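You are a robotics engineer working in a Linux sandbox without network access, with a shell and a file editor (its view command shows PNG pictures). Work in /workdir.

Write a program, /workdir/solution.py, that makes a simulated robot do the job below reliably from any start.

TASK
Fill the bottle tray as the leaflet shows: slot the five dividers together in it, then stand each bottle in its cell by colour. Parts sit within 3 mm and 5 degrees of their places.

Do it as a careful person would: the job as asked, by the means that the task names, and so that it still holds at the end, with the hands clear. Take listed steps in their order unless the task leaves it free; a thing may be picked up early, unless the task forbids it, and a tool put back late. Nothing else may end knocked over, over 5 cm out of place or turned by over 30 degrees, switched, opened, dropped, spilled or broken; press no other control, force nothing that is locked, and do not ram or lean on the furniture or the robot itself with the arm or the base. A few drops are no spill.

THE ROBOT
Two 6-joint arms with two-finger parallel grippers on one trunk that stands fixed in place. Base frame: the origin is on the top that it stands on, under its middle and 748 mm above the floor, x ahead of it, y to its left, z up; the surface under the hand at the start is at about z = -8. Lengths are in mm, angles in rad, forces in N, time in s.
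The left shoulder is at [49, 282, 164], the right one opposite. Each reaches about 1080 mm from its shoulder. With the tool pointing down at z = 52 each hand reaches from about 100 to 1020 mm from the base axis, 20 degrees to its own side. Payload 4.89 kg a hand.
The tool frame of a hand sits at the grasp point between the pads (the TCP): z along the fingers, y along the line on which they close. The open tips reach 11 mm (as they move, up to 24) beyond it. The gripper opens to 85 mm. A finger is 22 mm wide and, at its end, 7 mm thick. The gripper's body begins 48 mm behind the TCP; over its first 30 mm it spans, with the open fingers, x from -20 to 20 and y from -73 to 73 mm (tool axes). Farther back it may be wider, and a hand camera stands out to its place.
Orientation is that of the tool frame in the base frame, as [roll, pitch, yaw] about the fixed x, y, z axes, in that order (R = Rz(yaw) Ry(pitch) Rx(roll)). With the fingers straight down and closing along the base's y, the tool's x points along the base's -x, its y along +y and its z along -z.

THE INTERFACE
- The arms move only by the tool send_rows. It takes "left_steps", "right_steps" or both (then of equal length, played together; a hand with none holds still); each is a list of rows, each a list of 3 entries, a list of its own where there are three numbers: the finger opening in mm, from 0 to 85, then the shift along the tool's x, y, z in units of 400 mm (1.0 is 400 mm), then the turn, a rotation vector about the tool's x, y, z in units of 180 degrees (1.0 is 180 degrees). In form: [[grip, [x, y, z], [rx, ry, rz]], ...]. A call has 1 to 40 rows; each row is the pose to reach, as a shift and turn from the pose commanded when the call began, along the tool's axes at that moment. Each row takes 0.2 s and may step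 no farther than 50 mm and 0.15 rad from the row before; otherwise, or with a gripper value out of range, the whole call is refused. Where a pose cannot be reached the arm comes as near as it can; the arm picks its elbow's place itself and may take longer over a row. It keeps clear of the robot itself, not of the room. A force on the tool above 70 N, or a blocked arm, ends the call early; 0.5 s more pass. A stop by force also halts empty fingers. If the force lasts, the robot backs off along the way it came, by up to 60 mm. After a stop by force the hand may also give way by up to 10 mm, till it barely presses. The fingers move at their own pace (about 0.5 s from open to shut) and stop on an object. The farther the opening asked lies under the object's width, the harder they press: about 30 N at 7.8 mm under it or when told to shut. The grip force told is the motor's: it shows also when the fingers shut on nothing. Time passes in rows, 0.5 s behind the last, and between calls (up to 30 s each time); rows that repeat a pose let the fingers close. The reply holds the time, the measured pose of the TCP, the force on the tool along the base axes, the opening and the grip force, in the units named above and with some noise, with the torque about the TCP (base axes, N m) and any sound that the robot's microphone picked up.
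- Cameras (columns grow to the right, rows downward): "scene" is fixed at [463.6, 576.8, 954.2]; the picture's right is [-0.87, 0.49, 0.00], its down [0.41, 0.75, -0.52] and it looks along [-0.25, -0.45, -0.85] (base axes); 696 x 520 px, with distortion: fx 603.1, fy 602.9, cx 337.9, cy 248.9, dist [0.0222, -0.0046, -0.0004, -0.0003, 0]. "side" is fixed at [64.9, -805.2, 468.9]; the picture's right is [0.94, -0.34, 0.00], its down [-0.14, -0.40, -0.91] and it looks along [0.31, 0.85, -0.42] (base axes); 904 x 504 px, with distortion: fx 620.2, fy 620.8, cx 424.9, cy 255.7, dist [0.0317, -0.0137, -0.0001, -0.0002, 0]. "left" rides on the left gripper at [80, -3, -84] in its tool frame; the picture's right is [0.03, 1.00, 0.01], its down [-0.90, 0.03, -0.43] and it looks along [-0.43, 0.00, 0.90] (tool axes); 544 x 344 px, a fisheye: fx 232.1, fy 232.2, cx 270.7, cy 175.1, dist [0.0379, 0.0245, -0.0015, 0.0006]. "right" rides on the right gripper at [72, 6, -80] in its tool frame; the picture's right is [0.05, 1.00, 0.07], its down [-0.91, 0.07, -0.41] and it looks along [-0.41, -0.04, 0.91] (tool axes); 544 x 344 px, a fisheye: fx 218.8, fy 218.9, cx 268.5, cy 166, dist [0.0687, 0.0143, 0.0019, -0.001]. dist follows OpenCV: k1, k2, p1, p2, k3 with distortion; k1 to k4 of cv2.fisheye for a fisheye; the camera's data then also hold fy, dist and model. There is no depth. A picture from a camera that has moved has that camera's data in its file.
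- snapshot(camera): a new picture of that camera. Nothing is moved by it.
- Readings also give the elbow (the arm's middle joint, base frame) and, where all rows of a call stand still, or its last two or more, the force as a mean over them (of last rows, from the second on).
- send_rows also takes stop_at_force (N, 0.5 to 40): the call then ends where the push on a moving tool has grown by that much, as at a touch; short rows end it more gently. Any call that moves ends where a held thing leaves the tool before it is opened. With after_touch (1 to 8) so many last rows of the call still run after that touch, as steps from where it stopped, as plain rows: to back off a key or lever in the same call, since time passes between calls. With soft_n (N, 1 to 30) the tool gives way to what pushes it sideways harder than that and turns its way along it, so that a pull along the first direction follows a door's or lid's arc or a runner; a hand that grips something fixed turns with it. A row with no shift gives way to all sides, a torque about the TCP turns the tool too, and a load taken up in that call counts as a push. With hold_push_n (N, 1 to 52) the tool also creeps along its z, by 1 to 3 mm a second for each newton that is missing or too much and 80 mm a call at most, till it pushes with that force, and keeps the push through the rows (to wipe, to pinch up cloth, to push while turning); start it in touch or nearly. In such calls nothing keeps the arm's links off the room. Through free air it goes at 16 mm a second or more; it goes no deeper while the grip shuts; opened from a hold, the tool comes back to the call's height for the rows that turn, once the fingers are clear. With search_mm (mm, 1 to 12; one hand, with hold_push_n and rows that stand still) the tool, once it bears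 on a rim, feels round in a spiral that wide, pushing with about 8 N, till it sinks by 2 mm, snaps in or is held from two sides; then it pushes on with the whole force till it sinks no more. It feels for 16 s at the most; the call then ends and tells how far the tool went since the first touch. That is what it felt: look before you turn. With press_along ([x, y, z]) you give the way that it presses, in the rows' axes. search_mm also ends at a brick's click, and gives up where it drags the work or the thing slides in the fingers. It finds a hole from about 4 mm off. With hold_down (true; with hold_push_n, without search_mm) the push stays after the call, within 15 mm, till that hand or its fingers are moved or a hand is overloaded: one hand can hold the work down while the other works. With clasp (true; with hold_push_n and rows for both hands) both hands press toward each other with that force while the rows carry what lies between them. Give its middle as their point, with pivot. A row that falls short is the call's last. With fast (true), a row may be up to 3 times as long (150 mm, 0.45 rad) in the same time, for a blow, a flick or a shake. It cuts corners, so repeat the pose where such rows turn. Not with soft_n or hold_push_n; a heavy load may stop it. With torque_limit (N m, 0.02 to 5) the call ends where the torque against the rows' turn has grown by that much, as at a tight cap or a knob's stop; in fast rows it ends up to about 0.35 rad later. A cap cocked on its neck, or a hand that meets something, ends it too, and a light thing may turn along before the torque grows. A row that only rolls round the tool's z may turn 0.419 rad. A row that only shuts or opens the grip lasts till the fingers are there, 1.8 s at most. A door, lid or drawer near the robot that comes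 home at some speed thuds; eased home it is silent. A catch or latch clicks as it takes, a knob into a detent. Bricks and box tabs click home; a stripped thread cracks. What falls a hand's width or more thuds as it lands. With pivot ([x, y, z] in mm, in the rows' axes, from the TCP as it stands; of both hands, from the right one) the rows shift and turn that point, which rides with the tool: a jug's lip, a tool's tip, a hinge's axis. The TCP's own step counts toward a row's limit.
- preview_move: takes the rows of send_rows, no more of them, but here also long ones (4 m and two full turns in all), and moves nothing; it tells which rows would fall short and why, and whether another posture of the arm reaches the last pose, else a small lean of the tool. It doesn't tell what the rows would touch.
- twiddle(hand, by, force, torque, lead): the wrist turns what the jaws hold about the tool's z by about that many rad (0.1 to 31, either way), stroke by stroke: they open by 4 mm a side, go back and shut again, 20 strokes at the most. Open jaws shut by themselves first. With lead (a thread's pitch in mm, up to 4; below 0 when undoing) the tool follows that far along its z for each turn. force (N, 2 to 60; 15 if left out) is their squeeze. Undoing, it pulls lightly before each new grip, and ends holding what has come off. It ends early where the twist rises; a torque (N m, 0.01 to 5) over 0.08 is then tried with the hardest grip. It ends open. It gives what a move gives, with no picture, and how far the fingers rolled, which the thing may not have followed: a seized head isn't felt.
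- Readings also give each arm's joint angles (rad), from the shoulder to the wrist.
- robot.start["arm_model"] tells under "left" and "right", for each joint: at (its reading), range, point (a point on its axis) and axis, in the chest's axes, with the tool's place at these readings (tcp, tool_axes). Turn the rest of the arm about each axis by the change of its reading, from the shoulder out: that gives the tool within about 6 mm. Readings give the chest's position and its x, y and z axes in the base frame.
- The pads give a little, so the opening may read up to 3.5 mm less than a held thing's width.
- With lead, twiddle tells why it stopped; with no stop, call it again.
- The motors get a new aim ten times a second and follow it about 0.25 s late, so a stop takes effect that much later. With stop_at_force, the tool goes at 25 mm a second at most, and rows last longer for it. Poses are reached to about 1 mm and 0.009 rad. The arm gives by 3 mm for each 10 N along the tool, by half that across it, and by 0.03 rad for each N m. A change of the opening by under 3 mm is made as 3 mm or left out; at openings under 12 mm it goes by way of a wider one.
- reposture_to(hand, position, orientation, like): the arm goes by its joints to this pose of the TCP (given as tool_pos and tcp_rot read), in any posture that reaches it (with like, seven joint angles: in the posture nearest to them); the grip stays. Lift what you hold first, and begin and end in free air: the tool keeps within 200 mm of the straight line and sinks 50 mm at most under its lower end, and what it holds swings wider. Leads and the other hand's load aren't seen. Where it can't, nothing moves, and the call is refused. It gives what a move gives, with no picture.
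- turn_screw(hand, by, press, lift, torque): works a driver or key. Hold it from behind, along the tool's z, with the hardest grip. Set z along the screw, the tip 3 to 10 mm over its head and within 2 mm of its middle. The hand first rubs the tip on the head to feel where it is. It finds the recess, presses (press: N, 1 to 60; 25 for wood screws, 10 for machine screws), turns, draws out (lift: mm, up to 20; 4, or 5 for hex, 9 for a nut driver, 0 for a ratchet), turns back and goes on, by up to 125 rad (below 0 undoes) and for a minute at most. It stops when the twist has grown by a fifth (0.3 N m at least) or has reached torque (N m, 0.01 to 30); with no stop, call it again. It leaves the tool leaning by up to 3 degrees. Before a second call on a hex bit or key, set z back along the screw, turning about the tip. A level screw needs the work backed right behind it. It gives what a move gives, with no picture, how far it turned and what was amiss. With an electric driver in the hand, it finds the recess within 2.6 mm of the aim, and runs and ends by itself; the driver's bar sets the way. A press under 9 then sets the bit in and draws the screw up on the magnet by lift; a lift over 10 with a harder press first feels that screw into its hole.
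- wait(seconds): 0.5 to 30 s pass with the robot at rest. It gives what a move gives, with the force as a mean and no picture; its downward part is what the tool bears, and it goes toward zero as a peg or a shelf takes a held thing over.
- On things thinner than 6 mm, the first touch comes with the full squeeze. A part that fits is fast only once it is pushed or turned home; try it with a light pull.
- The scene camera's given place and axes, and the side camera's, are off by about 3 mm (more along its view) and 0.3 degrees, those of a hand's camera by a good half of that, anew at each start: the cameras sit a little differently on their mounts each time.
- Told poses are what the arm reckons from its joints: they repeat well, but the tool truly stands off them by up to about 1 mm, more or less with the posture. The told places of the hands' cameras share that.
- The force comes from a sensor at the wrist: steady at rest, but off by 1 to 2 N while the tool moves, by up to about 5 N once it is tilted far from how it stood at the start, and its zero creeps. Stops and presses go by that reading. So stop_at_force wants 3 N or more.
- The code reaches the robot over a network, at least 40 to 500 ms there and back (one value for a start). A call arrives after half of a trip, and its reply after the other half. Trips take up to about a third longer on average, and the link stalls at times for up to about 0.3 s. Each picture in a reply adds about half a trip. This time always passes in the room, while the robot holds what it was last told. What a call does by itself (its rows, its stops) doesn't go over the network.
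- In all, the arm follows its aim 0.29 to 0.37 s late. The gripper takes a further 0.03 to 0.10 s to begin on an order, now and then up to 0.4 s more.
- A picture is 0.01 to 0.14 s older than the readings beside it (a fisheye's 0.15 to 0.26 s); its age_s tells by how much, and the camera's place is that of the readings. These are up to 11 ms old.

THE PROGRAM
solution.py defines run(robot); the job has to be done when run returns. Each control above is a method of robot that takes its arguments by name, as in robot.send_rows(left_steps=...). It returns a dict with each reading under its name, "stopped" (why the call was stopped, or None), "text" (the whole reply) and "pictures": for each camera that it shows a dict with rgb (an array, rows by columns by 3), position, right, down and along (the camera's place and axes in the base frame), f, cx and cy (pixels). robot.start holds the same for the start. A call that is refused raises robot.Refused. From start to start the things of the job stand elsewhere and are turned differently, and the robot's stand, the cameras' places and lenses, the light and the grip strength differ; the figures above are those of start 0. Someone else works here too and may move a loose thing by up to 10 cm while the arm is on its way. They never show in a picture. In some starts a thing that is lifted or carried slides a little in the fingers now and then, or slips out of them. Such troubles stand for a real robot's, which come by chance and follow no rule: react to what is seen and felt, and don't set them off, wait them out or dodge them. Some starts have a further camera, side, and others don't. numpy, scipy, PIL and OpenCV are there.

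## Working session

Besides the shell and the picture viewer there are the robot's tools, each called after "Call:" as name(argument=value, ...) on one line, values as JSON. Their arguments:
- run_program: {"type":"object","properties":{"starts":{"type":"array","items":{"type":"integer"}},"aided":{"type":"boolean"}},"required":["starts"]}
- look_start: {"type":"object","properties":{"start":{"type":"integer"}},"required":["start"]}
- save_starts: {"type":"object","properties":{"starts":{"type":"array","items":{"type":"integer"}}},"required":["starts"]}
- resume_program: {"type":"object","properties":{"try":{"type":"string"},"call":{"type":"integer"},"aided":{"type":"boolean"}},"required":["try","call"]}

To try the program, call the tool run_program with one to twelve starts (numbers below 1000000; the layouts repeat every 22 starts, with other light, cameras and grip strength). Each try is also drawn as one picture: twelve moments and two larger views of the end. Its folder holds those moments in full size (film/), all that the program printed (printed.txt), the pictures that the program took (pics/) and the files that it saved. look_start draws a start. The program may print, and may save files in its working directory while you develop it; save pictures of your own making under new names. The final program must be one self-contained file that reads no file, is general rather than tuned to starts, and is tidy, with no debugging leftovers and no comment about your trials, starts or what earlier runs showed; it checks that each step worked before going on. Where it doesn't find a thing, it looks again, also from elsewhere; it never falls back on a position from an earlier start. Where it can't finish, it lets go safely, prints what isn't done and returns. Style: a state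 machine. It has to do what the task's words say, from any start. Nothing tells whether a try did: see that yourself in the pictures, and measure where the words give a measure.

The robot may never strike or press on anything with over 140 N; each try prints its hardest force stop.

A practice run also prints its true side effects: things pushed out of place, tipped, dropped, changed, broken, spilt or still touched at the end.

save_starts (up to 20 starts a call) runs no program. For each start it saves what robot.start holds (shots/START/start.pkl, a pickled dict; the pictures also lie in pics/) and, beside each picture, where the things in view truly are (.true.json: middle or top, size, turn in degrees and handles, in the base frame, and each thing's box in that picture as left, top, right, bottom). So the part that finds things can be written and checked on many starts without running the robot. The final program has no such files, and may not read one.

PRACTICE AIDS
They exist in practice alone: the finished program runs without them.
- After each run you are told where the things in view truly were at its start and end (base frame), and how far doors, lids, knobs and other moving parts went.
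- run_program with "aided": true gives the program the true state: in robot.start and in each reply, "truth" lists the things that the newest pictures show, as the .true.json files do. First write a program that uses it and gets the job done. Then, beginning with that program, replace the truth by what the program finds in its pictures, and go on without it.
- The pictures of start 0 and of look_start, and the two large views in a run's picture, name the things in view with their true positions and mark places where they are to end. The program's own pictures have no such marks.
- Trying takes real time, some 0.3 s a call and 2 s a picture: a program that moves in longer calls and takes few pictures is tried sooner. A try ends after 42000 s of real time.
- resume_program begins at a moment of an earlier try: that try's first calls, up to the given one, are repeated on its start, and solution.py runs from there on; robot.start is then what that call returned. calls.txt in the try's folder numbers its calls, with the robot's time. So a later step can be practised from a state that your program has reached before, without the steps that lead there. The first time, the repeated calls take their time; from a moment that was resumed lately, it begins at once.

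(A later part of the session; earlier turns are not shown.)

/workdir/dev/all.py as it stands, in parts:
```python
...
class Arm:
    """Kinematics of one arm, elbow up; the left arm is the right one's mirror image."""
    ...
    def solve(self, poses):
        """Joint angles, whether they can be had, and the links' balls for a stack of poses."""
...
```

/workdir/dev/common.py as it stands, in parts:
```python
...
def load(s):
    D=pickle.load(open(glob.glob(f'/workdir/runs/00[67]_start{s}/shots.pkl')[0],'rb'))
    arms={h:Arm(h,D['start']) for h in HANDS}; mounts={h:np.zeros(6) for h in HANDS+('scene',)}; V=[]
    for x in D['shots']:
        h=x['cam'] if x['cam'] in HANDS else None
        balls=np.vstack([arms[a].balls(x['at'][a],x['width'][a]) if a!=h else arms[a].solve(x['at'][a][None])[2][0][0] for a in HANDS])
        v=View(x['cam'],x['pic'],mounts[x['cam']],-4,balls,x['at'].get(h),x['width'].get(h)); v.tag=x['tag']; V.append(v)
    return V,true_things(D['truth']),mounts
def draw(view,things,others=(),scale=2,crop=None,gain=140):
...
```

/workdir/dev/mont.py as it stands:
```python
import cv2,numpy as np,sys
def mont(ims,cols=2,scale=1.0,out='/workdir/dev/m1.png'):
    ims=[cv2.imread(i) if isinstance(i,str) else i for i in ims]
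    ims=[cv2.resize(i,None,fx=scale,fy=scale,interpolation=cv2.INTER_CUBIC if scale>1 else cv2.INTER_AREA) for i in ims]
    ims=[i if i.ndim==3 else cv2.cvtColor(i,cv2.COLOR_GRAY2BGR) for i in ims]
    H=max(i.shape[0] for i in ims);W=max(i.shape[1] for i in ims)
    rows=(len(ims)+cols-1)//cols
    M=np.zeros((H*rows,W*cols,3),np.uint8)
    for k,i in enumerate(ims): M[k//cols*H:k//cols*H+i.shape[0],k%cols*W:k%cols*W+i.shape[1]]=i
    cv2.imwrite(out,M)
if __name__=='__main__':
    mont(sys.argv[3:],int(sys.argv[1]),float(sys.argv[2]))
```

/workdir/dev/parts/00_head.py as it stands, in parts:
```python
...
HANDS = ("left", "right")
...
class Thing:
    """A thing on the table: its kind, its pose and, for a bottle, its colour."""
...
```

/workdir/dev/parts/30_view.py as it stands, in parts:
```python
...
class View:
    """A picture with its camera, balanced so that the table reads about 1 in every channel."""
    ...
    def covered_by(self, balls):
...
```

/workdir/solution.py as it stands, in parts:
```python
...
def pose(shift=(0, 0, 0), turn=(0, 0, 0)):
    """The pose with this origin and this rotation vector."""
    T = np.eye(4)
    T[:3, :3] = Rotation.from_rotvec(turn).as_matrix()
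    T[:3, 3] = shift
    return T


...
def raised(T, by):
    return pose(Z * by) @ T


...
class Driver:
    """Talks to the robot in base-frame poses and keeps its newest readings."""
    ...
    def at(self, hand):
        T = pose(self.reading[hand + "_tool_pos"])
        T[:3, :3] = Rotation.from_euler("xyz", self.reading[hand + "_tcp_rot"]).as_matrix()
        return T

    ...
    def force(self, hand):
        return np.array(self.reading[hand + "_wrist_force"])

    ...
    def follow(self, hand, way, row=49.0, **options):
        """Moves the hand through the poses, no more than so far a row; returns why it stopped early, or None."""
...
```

```bash
cd /workdir/dev && cat >> common.py <<'E'
class Rec:
    def __init__(s,name):
        s.D=pickle.load(open(glob.glob(f'/workdir/runs/{name}/shots.pkl')[0],'rb')); s.shots=s.D['shots']; s.arms={h:Arm(h,s.D['start']) for h in HANDS}
    def view(s,k,mounts=None):
        x=s.shots[k]; h=x['cam'] if x['cam'] in HANDS else None; p=dict(x['pic']); p['rgb']=cv2.imdecode(p['rgb'],1)
        balls=np.vstack([s.arms[a].balls(x['at'][a],x['width'][a]) if a!=h else s.arms[a].solve(x['at'][a][None])[2][0][0] for a in HANDS])
        v=View(x['cam'],p,(mounts or x['mounts'])[x['cam']],x['table'],balls,x['at'].get(h),x['width'].get(h)); v.tag=x['tag']; return v
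    def things(s,k):
        x=s.shots[k]; T=[Thing(*t) for t in x['things']]
        return T+[Thing(x['part'][0],x['at'][h]@l,x['part'][1]) for h,l in x['load'].items() if l is not None]
    def truth(s,k): return [(t['name'],t['centre'],t['yaw'],t.get('tilt')) for t in s.shots[k]['truth'] or []]
E
cat > show.py <<'E'
from common import *
R=Rec(sys.argv[1]); sc=float(sys.argv[2]); kinds=sys.argv[3].split(',')
ims=[]
for k in map(int,sys.argv[4:]):
    T=R.things(k); im=draw(R.view(k),[t for t in T if t.kind in kinds],T,sc); cv2.putText(im,'%d %s'%(k,R.shots[k]['tag']),(5,20),0,0.6,(255,255,255),1); ims.append(im)
mont(ims,max(1,int(1900/ims[0].shape[1])),1)
E
python show.py 008_start5 1.7 tray,long 16 17 18 19
```

```text
(no output)
```

View /workdir/dev/m1.png

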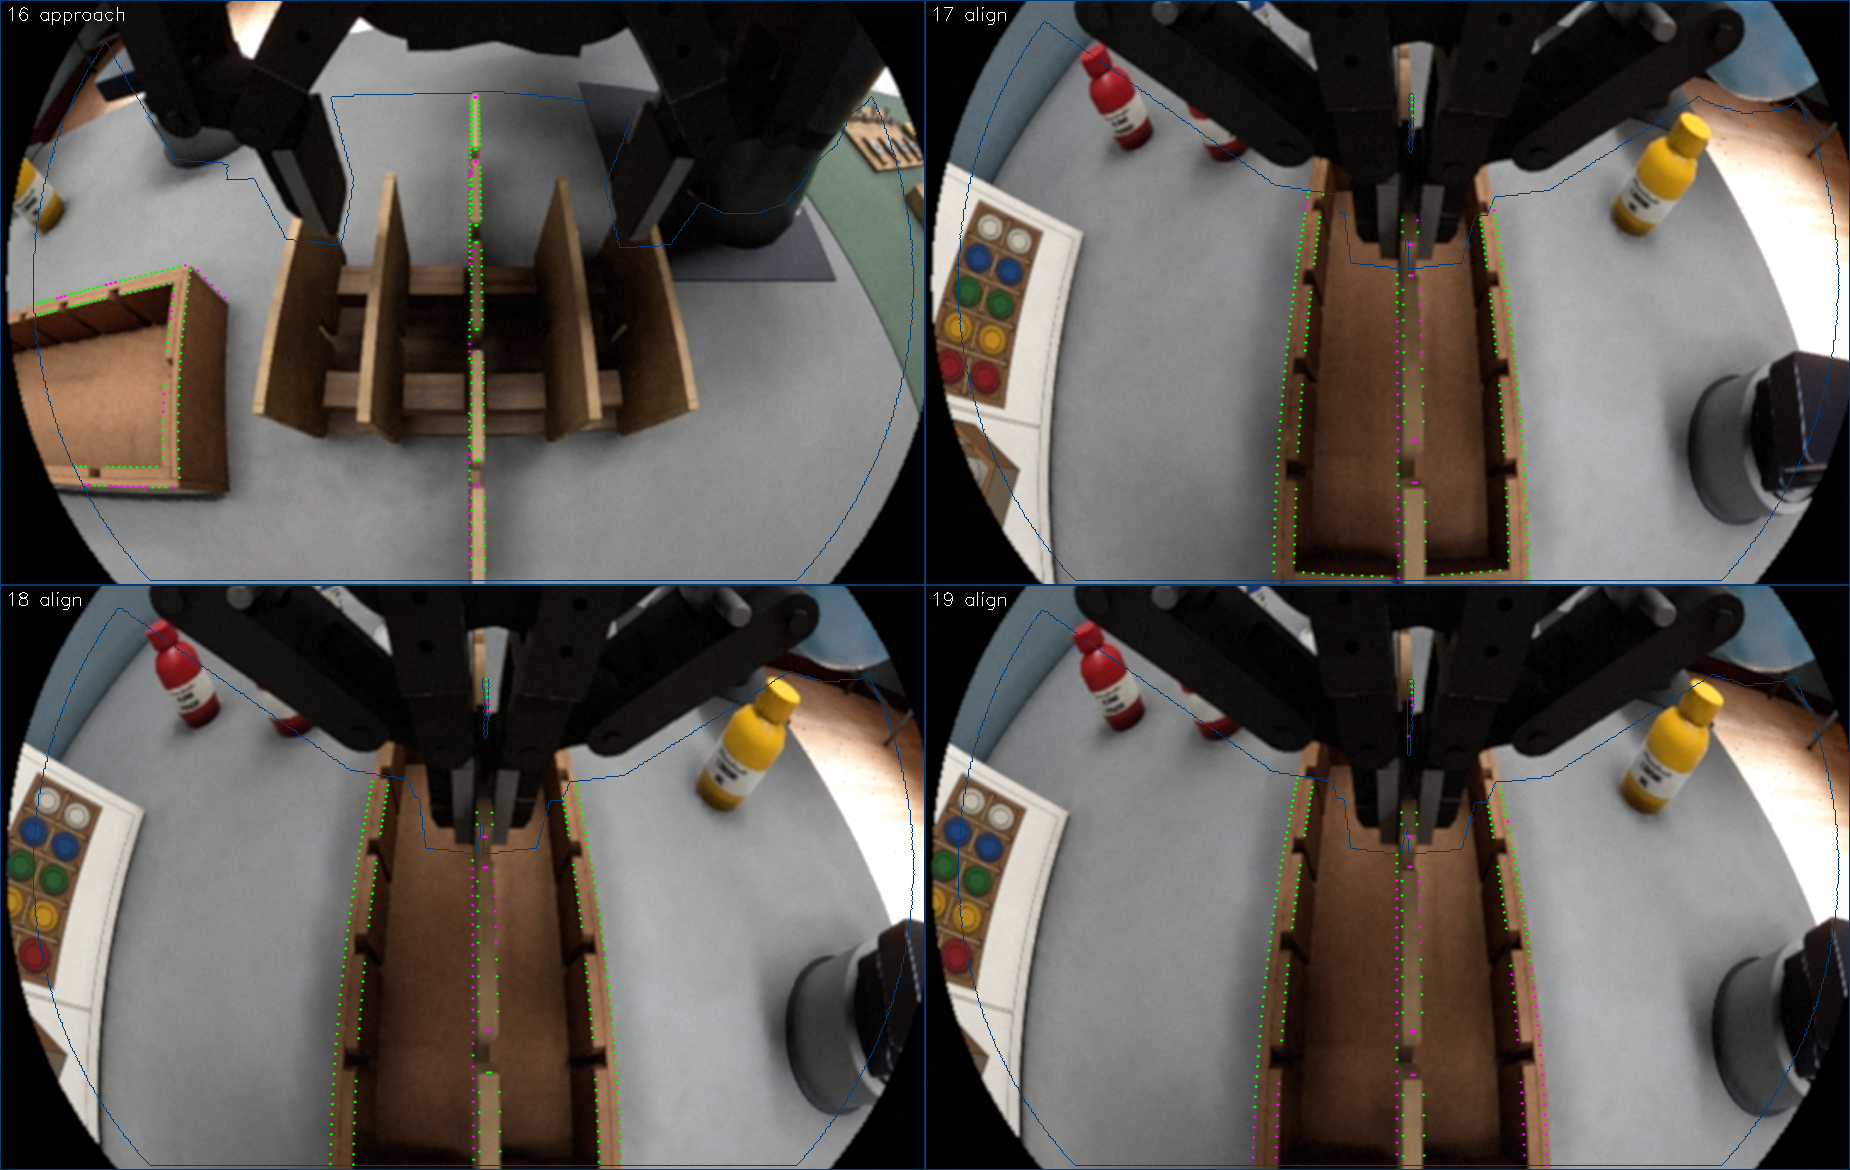

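```bash
cd /workdir/dev && python - <<'E'
from common import *
R=Rec('008_start1')
for k in (34,35,36,38): print(k,[t for t in R.truth(k) if 'divider' in t[0] or 'tray' in t[0]], R.shots[k]['at']['left'][:3,3])
ims=[]
for k in (34,35,36,37):
    T=R.things(k); v=R.view(k); sc=2 if v.hand else 5; im=draw(v,[T[-1]],T,sc,(900,680)); ims.append(im)
mont(ims,2,1)
E
grep -n -i -m12 "stop" ../runs/008_start1/calls.txt | cut -c1-400; sed -n 135,145p ../runs/008_start1/calls.txt | cut -c1-300
```

```text
34 [('bottle tray', [231.0, 121.0, 23.0], -46.0, 0), ('long divider', [231.0, 121.0, 31.0], -46.0, 0), ('short divider', [280.0, 69.0, 105.0], 43.0, 0), ('short divider', [247.0, 103.0, 39.0], 43.0, 0), ('short divider', [214.0, 138.0, 39.0], 44.0, 0), ('short divider', [181.0, 173.0, 39.0], 44.0, 0)] [294.6  82.4 139. ]
35 [('bottle tray', [233.0, 118.0, 32.0], -47.0, 4), ('long divider', [232.0, 119.0, 47.0], -47.0, 7), ('short divider', [278.0, 67.0, 102.0], 43.0, 0), ('short divider', [247.0, 102.0, 58.0], 43.0, 6), ('short divider', [215.0, 137.0, 52.0], 43.0, 6), ('short divider', [182.0, 171.0, 46.0], 43.0, 6)] [292.3  81.1 136.8]
36 [('bottle tray', [233.0, 118.0, 32.0], -47.0, 4), ('long divider', [232.0, 119.0, 47.0], -47.0, 7), ('short divider', [278.0, 67.0, 102.0], 43.0, 0), ('short divider', [248.0, 102.0, 58.0], 43.0, 6), ('short divider', [215.0, 137.0, 52.0], 43.0, 6), ('short divider', [182.0, 171.0, 46.0], 43.0, 6)] [292.3  81.1 136.8]
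38 [('bottle tray', [231.0, 114.0, 53.0], -44.0, 5), ('long divider', [230.0, 115.0, 68.0], -44.0, 8), ('short divider', [277.0, 66.0, 124.0], 43.0, 0), ('short divider', [246.0, 99.0, 80.0], 46.0, 7), ('short divider', [212.0, 133.0, 73.0], 46.0, 7), ('short divider', [178.0, 166.0, 66.0], 46.0, 7)] [291.6  79.9 159.3]
135 239.3 s send_rows
136 240.4 s send_rows
137 242.8 s send_rows
138 244.1 s send_rows
139 246.1 s send_rows
140 251.0 s send_rows
141 251.2 s snapshot
142 252.8 s send_rows
143 253.8 s send_rows
144 254.8 s send_rows
145 255.9 s send_rows
```

View /workdir/dev/m1.png

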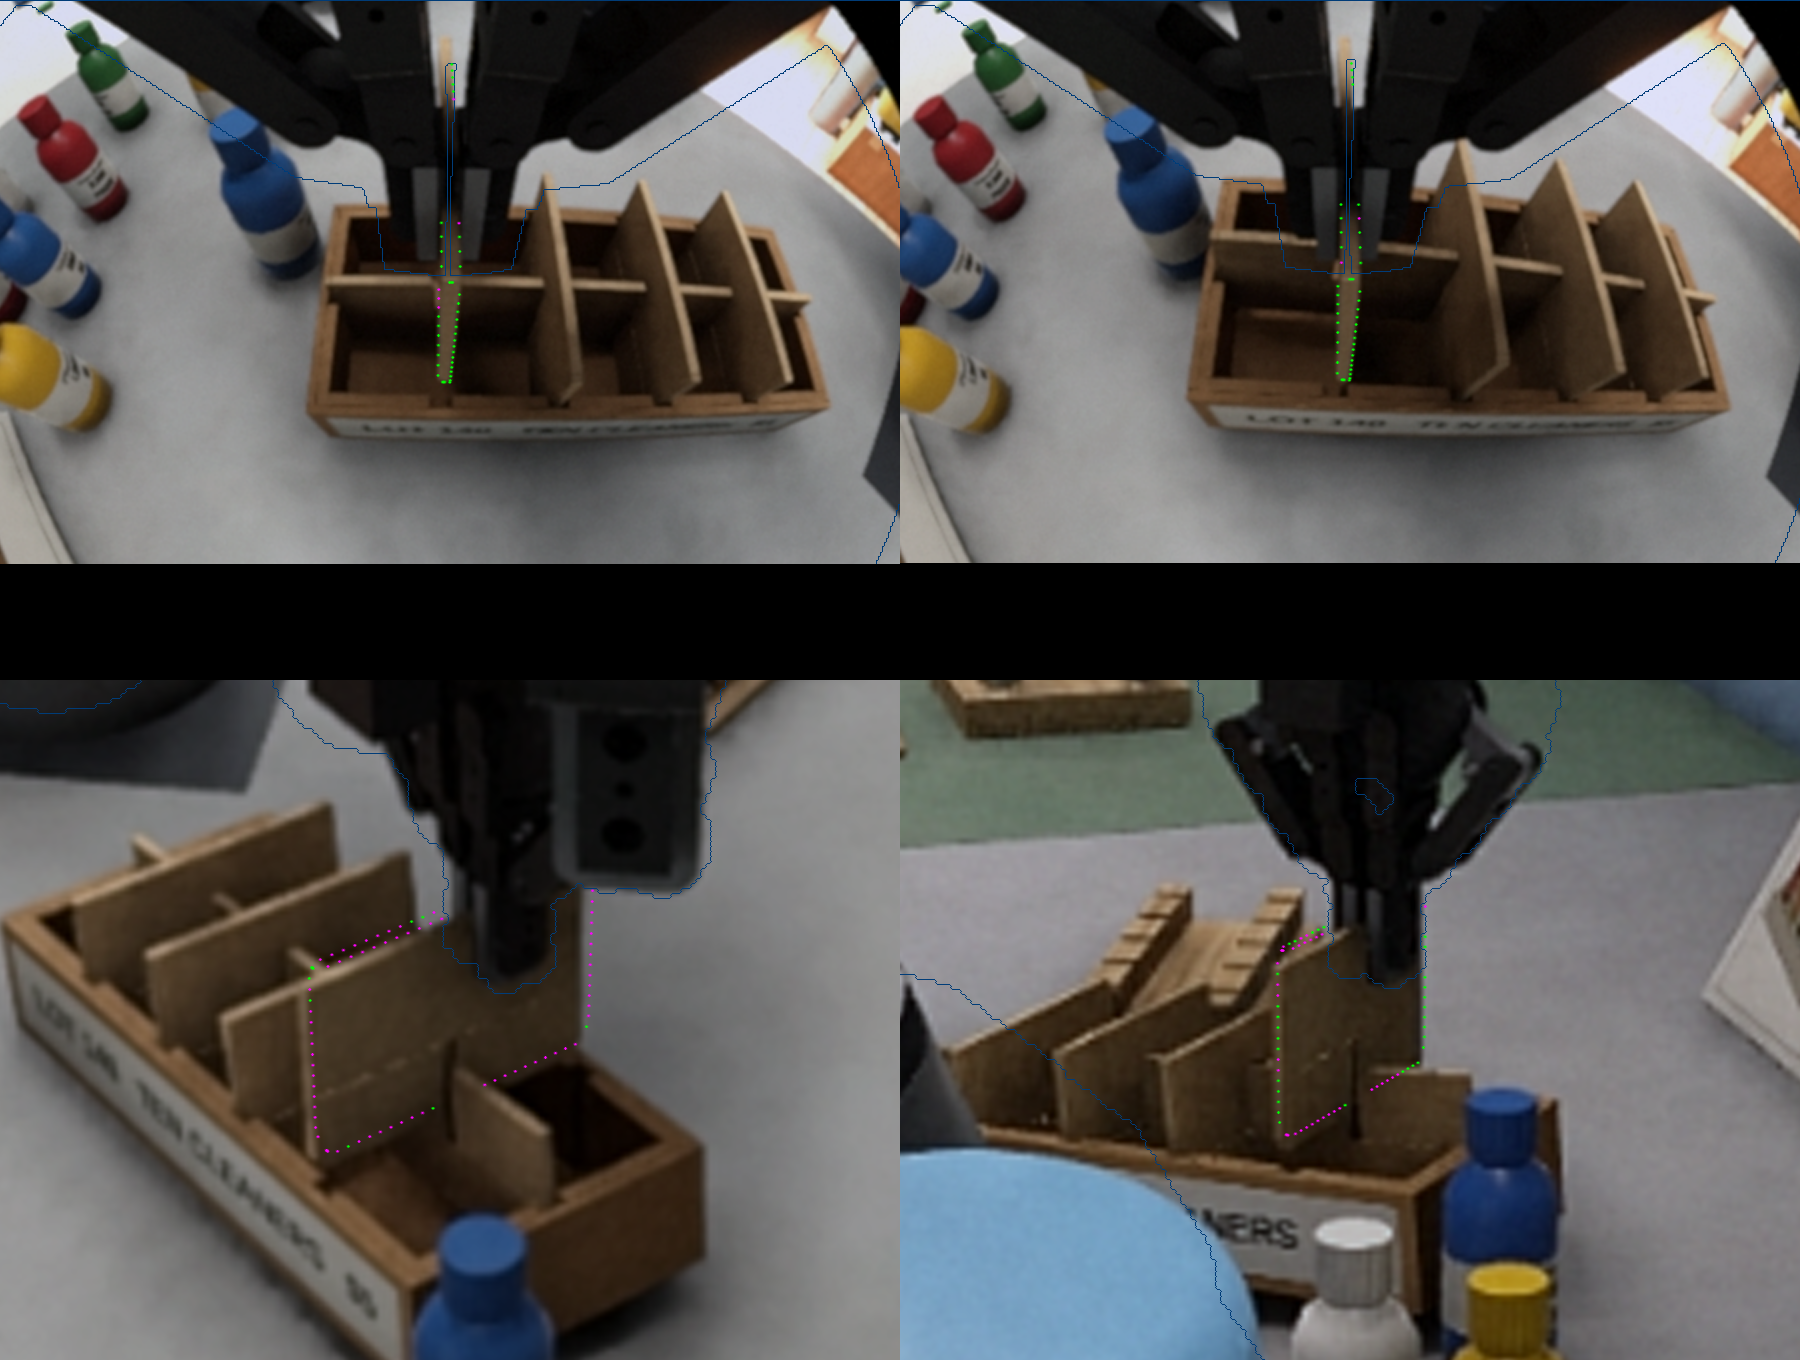

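```bash
cd /workdir && awk '$2>141 && $2<151' runs/008_start1/calls.txt; cat dev/parts/{00,10,20}*.py > solution.py; cat >> solution.py <<'E'
def run(robot):
    np.set_printoptions(precision=1, suppress=True, linewidth=200)
    d=Driver(robot); T=d.at('left'); d.opening['left']=0
    def tr(): return [(t['name'][:3],t['centre'],t['tilt']) for t in robot.snapshot(camera='left')['truth'] if ('divider' in t['name'] or 'tray' in t['name']) and t['centre'][1]<300]
    print(T[:3,3],tr())
    for off in [(0,0),(1.5,0),(0,1.5),(2.5,0)]:
        A=T@pose((*off,0)); d.follow('left',[A]*3); f0=d.force('left'); out=[]
        for z in list(range(-12,-67,-6)):
            s=d.follow('left',[raised(A,z)]*4,row=3,stop_at_force=15); out.append('%d:%s'%(z,d.force('left')-f0))
            if s: out.append('STOP'); break
        print(off,' '.join(out),tr()); out=[]
        for z in range(z+8,1,12):
            s=d.follow('left',[raised(A,z)]*4,row=4); out.append('%d:%s'%(z,d.force('left')-f0))
        d.follow('left',[A]); print('   up',' '.join(out),tr())
E
```

```text
73 141.9 s send_rows
74 142.9 s send_rows
75 143.9 s send_rows
76 149.5 s send_rows
77 150.7 s send_rows
```

Call:
resume_program(try="008_start1", call=75, aided=true)

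```text
start 1: the program ran to its end; ended at 256 s after 70 calls; force stops 0; side effects: lot short3 is still touched; picture: runs/009_start1/film.png
truly, at the start (base frame, mm): bottle tray middle [231.0, 122.0, 23.0], turned -46.0 degrees; long divider middle [300.0, 412.0, 35.0], turned -26.0 degrees; short divider middle [331.0, 477.0, 43.0], turned 154.0 degrees; short divider middle [316.0, 445.0, 43.0], turned 154.0 degrees; short divider middle [285.0, 380.0, 43.0], turned 154.0 degrees; short divider middle [269.0, 347.0, 43.0], turned 154.0 degrees; floor polish bottle middle [485.0, -180.0, 52.0], turned -178.0 degrees; floor polish bottle middle [375.0, -194.0, 52.0], turned -72.0 degrees; lemon oil bottle middle [256.0, -180.0, 52.0], turned -18.0 degrees; lemon oil bottle middle [458.0, -52.0, 52.0], turned -12.0 degrees; pine wash bottle middle [314.0, -289.0, 52.0], turned 25.0 degrees; pine wash bottle middle [177.0, -281.0, 52.0], turned -8.0 degrees; rinse aid bottle middle [303.0, -33.0, 52.0], turned -40.0 degrees; rinse aid bottle middle [429.0, -129.0, 52.0], turned -28.0 degrees; silver dip bottle middle [451.0, -279.0, 52.0], turned 25.0 degrees; silver dip bottle middle [222.0, -133.0, 52.0], turned 131.0 degrees
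truly, at the end (base frame, mm): bottle tray middle [231.0, 120.0, 23.0], turned -46.0 degrees; long divider middle [231.0, 119.0, 96.0], turned -46.0 degrees; short divider middle [331.0, 477.0, 43.0], turned 154.0 degrees; short divider middle [316.0, 445.0, 43.0], turned 154.0 degrees; short divider middle [285.0, 380.0, 43.0], turned 154.0 degrees; short divider middle [181.0, 171.0, 104.0], turned 44.0 degrees; floor polish bottle middle [485.0, -180.0, 52.0], turned -178.0 degrees; floor polish bottle middle [375.0, -194.0, 52.0], turned -72.0 degrees; lemon oil bottle middle [256.0, -180.0, 52.0], turned -18.0 degrees; lemon oil bottle middle [458.0, -52.0, 52.0], turned -12.0 degrees; pine wash bottle middle [314.0, -289.0, 52.0], turned 25.0 degrees; pine wash bottle middle [177.0, -281.0, 52.0], turned -8.0 degrees; rinse aid bottle middle [303.0, -33.0, 52.0], turned -40.0 degrees; rinse aid bottle middle [429.0, -129.0, 52.0], turned -28.0 degrees; silver dip bottle middle [451.0, -279.0, 52.0], turned 25.0 degrees; silver dip bottle middle [222.0, -133.0, 52.0], turned 131.0 degrees
[167.8 159.1 138.9] [('bot', [232.0, 121.0, 23.0], 0), ('lon', [231.0, 121.0, 31.0], 0), ('sho', [182.0, 173.0, 104.0], 0)]
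(0, 0) -12:[-0.1 -0.3 -0.5] -18:[-0.4 -0.7  1.1] -24:[-0.2 -0.6  1.8] -30:[-0.3 -0.1  1.8] -36:[-0.3  0.1  1.4] -42:[-0.4 -0.5  1.6] -48:[-0.1 -0.2  1.8] -54:[-0.6 -0.4  1.2] -60:[-0.5 -0.4  1.7] -66:[-0.9  0.4  4.4] [('bot', [232.0, 121.0, 23.0], 0), ('lon', [232.0, 121.0, 31.0], 0), ('sho', [182.0, 173.0, 39.0], 0)]
   up -58:[ 0.  -0.1 -0.4] -46:[ 0.2 -0.6  0. ] -34:[ 0.  -0.3  0.3] -22:[ 0.1 -0.5  0. ] -10:[ 0.  -0.2 -0.1] [('bot', [232.0, 121.0, 23.0], 0), ('lon', [232.0, 122.0, 94.0], 1), ('sho', [182.0, 174.0, 104.0], 0)]
(1.5, 0) -12:[-0.3  0.3 -0.2] -18:[-0.1  0.4 -0.1] -24:[0.1 0.3 0.4] -30:[-0.6 -0.2 -0.1] -36:[-0.1  0.1  0.3] -42:[-0.2 -0.2  0.1] -48:[-0.1 -0.1  0.2] -54:[-0.8 -0.1 -0.3] -60:[-0.5 -0.2 -0.2] -66:[-1.   0.9  4.1] [('bot', [231.0, 121.0, 23.0], 0), ('lon', [231.0, 121.0, 31.0], 0), ('sho', [181.0, 173.0, 39.0], 0)]
   up -58:[-0.5 -0.3 -0.2] -46:[ 0.  -0.3 -0.5] -34:[-0.6 -0.1 -0.4] -22:[-0.2  0.  -0.4] -10:[-0.4 -0.5 -0.1] [('bot', [231.0, 121.0, 23.0], 0), ('lon', [231.0, 121.0, 95.0], 1), ('sho', [181.0, 173.0, 104.0], 0)]
(0, 1.5) -12:[ 0.  -0.5  0.6] -18:[ 0.  -0.5  0.4] -24:[-0.5 -0.1  1. ] -30:[ 0.2 -0.2  0.5] -36:[-0.2 -0.1  0.7] -42:[0.3 0.1 0.4] -48:[ 0.1 -0.5  1.1] -54:[ 0.5 -0.5  0.6] -60:[ 0.3 -0.8  0.8] -66:[-0.6  0.4  3.6] [('bot', [231.0, 122.0, 23.0], 0), ('lon', [230.0, 123.0, 31.0], 0), ('sho', [181.0, 174.0, 39.0], 0)]
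   up -58:[ 0.  -0.2 -0.1] -46:[ 0.1 -0.3  0.3] -34:[ 0.4 -0.3  0.2] -22:[-0.6 -0.4  0.6] -10:[ 0.4 -0.2  0.6] [('bot', [231.0, 123.0, 23.0], 0), ('lon', [231.0, 123.0, 95.0], 1), ('sho', [181.0, 175.0, 104.0], 0)]
(2.5, 0) -12:[-0.3  0.2  0.7] -18:[-0.6 -0.2  0.8] -24:[-0.6 -0.2  1. ] -30:[-0.9  3.6 12.1] -36:[-0.6  0.1  0.2] STOP [('bot', [231.0, 121.0, 23.0], 0), ('lon', [231.0, 120.0, 69.0], 1), ('sho', [181.0, 172.0, 77.0], 0)]
   up -28:[-0.6  0.2  0.2] -16:[-1.  -0.3 -0.1] -4:[0.  0.  0.2] [('bot', [231.0, 120.0, 23.0], 0), ('lon', [231.0, 119.0, 96.0], 1), ('sho', [181.0, 171.0, 104.0], 0)]
```

```bash
cd /workdir/dev && python - <<'E'
from common import *
for s in (6,7,2):
    D=pickle.load(open(glob.glob(f'/workdir/runs/00[67]_start{s}/shots.pkl')[0],'rb'))
    a=Arm('right',D['start']); print(s,a.base,D['start']['right_joint angles'],[(t['name'][:5],t['centre'],t['foot_top_z'],t['tilt'],round(np.hypot(*(np.array(t['centre'])-a.base)[:2]))) for t in D['truth'] if t['name'].endswith('bottle') and np.hypot(*(np.array(t['centre'])-a.base)[:2])<260])
    print([round(a.solve(x['at']['right'][None])[0][0,0],2) for x in D['shots']])
ims=[]
for s in (2,7,6):
    V,T,m=load(s); D=pickle.load(open(glob.glob(f'/workdir/runs/00[67]_start{s}/shots.pkl')[0],'rb'))
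    for cam,p in D['start']['pictures'].items():
        if cam in HANDS: continue
        v=View(cam,p,np.zeros(6),-4,np.zeros((0,4))); im=cv2.resize(p['rgb'][...,::-1],None,fx=1.2,fy=1.2)
        class R: start=D['start']
        d=Driver(R)
        for h in HANDS:
            b=Arm(h,D['start']).solve(d.at(h)[None])[2][0][0][4:7]
            for rad,col in((88,(0,0,255)),(60,(0,255,0))):
                b[:,3]=rad
                for c in cv2.findContours(v.covered_by(b),cv2.RETR_LIST,cv2.CHAIN_APPROX_NONE)[0]: cv2.drawContours(im,[(c*1.2).astype(int)],-1,col,1)
        ims.append(im)
mont(ims[:4],2,0.9)
E
```

```text
6 [  59.9 -420.   164. ] [0.211, -0.478, 0.0, 2.234, 1.756, 1.571, 0.213] [('pine ', [256.0, -288.0, 51.0], [-1.0, 103.0], 0, 236), ('rinse', [109.0, -177.0, 51.0], [-1.0, 103.0], 0, 248), ('silve', [130.0, -308.0, 51.0], [-1.0, 103.0], 0, 132), ('silve', [200.0, -331.0, 19.0], [-9.0, 47.0], 90, 166)]
[np.float64(-0.01), np.float64(-0.01), np.float64(-0.01), np.float64(-0.01), np.float64(0.64), np.float64(0.29), np.float64(0.14), np.float64(-0.08), np.float64(-0.12), np.float64(-0.12), np.float64(-0.12), np.float64(-0.12), np.float64(-0.12), np.float64(0.75), np.float64(0.86), np.float64(0.91), np.float64(0.42), np.float64(0.59), np.float64(0.54)]
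7 [  59.9 -420.   164.1] [-0.106, -0.803, 0.0, 2.063, 1.262, 1.571, -0.106] [('floor', [278.0, -470.0, 44.0], [-8.0, 96.0], 0, 224), ('pine ', [281.0, -373.0, 44.0], [-8.0, 96.0], 0, 226), ('rinse', [162.0, -310.0, 44.0], [-8.0, 96.0], 0, 150), ('rinse', [276.0, -539.0, 44.0], [-8.0, 96.0], 0, 247), ('silve', [127.0, -191.0, 44.0], [-8.0, 96.0], 0, 239), ('rinse', [177.0, -321.0, 44.0], [-8.0, 96.0], 0, 153)]
[np.float64(-0.12), np.float64(-0.12), np.float64(-0.12), np.float64(-0.12), np.float64(0.64), np.float64(0.3), np.float64(0.13), np.float64(-0.09), np.float64(-0.12), np.float64(-0.12), np.float64(-0.12), np.float64(-0.12), np.float64(-0.12), np.float64(0.43), np.float64(0.6), np.float64(0.65), np.float64(0.69), np.float64(0.22), np.float64(-0.43)]
2 [  60.  -420.   164.1] [-0.007, 0.045, 0.0, 1.705, 1.751, 1.571, -0.007] [('floor', [147.0, -305.0, 47.0], [-5.0, 99.0], 0, 144), ('pine ', [202.0, -281.0, 47.0], [-5.0, 99.0], 0, 199)]
[np.float64(-0.12), np.float64(-0.12), np.float64(-0.12), np.float64(-0.12), np.float64(0.64), np.float64(0.29), np.float64(0.13), np.float64(-0.09), np.float64(-0.12), np.float64(-0.12), np.float64(-0.12), np.float64(-0.12), np.float64(-0.12), np.float64(0.86), np.float64(0.95), np.float64(1.0), np.float64(0.04), np.float64(0.71), np.float64(0.8)]
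```

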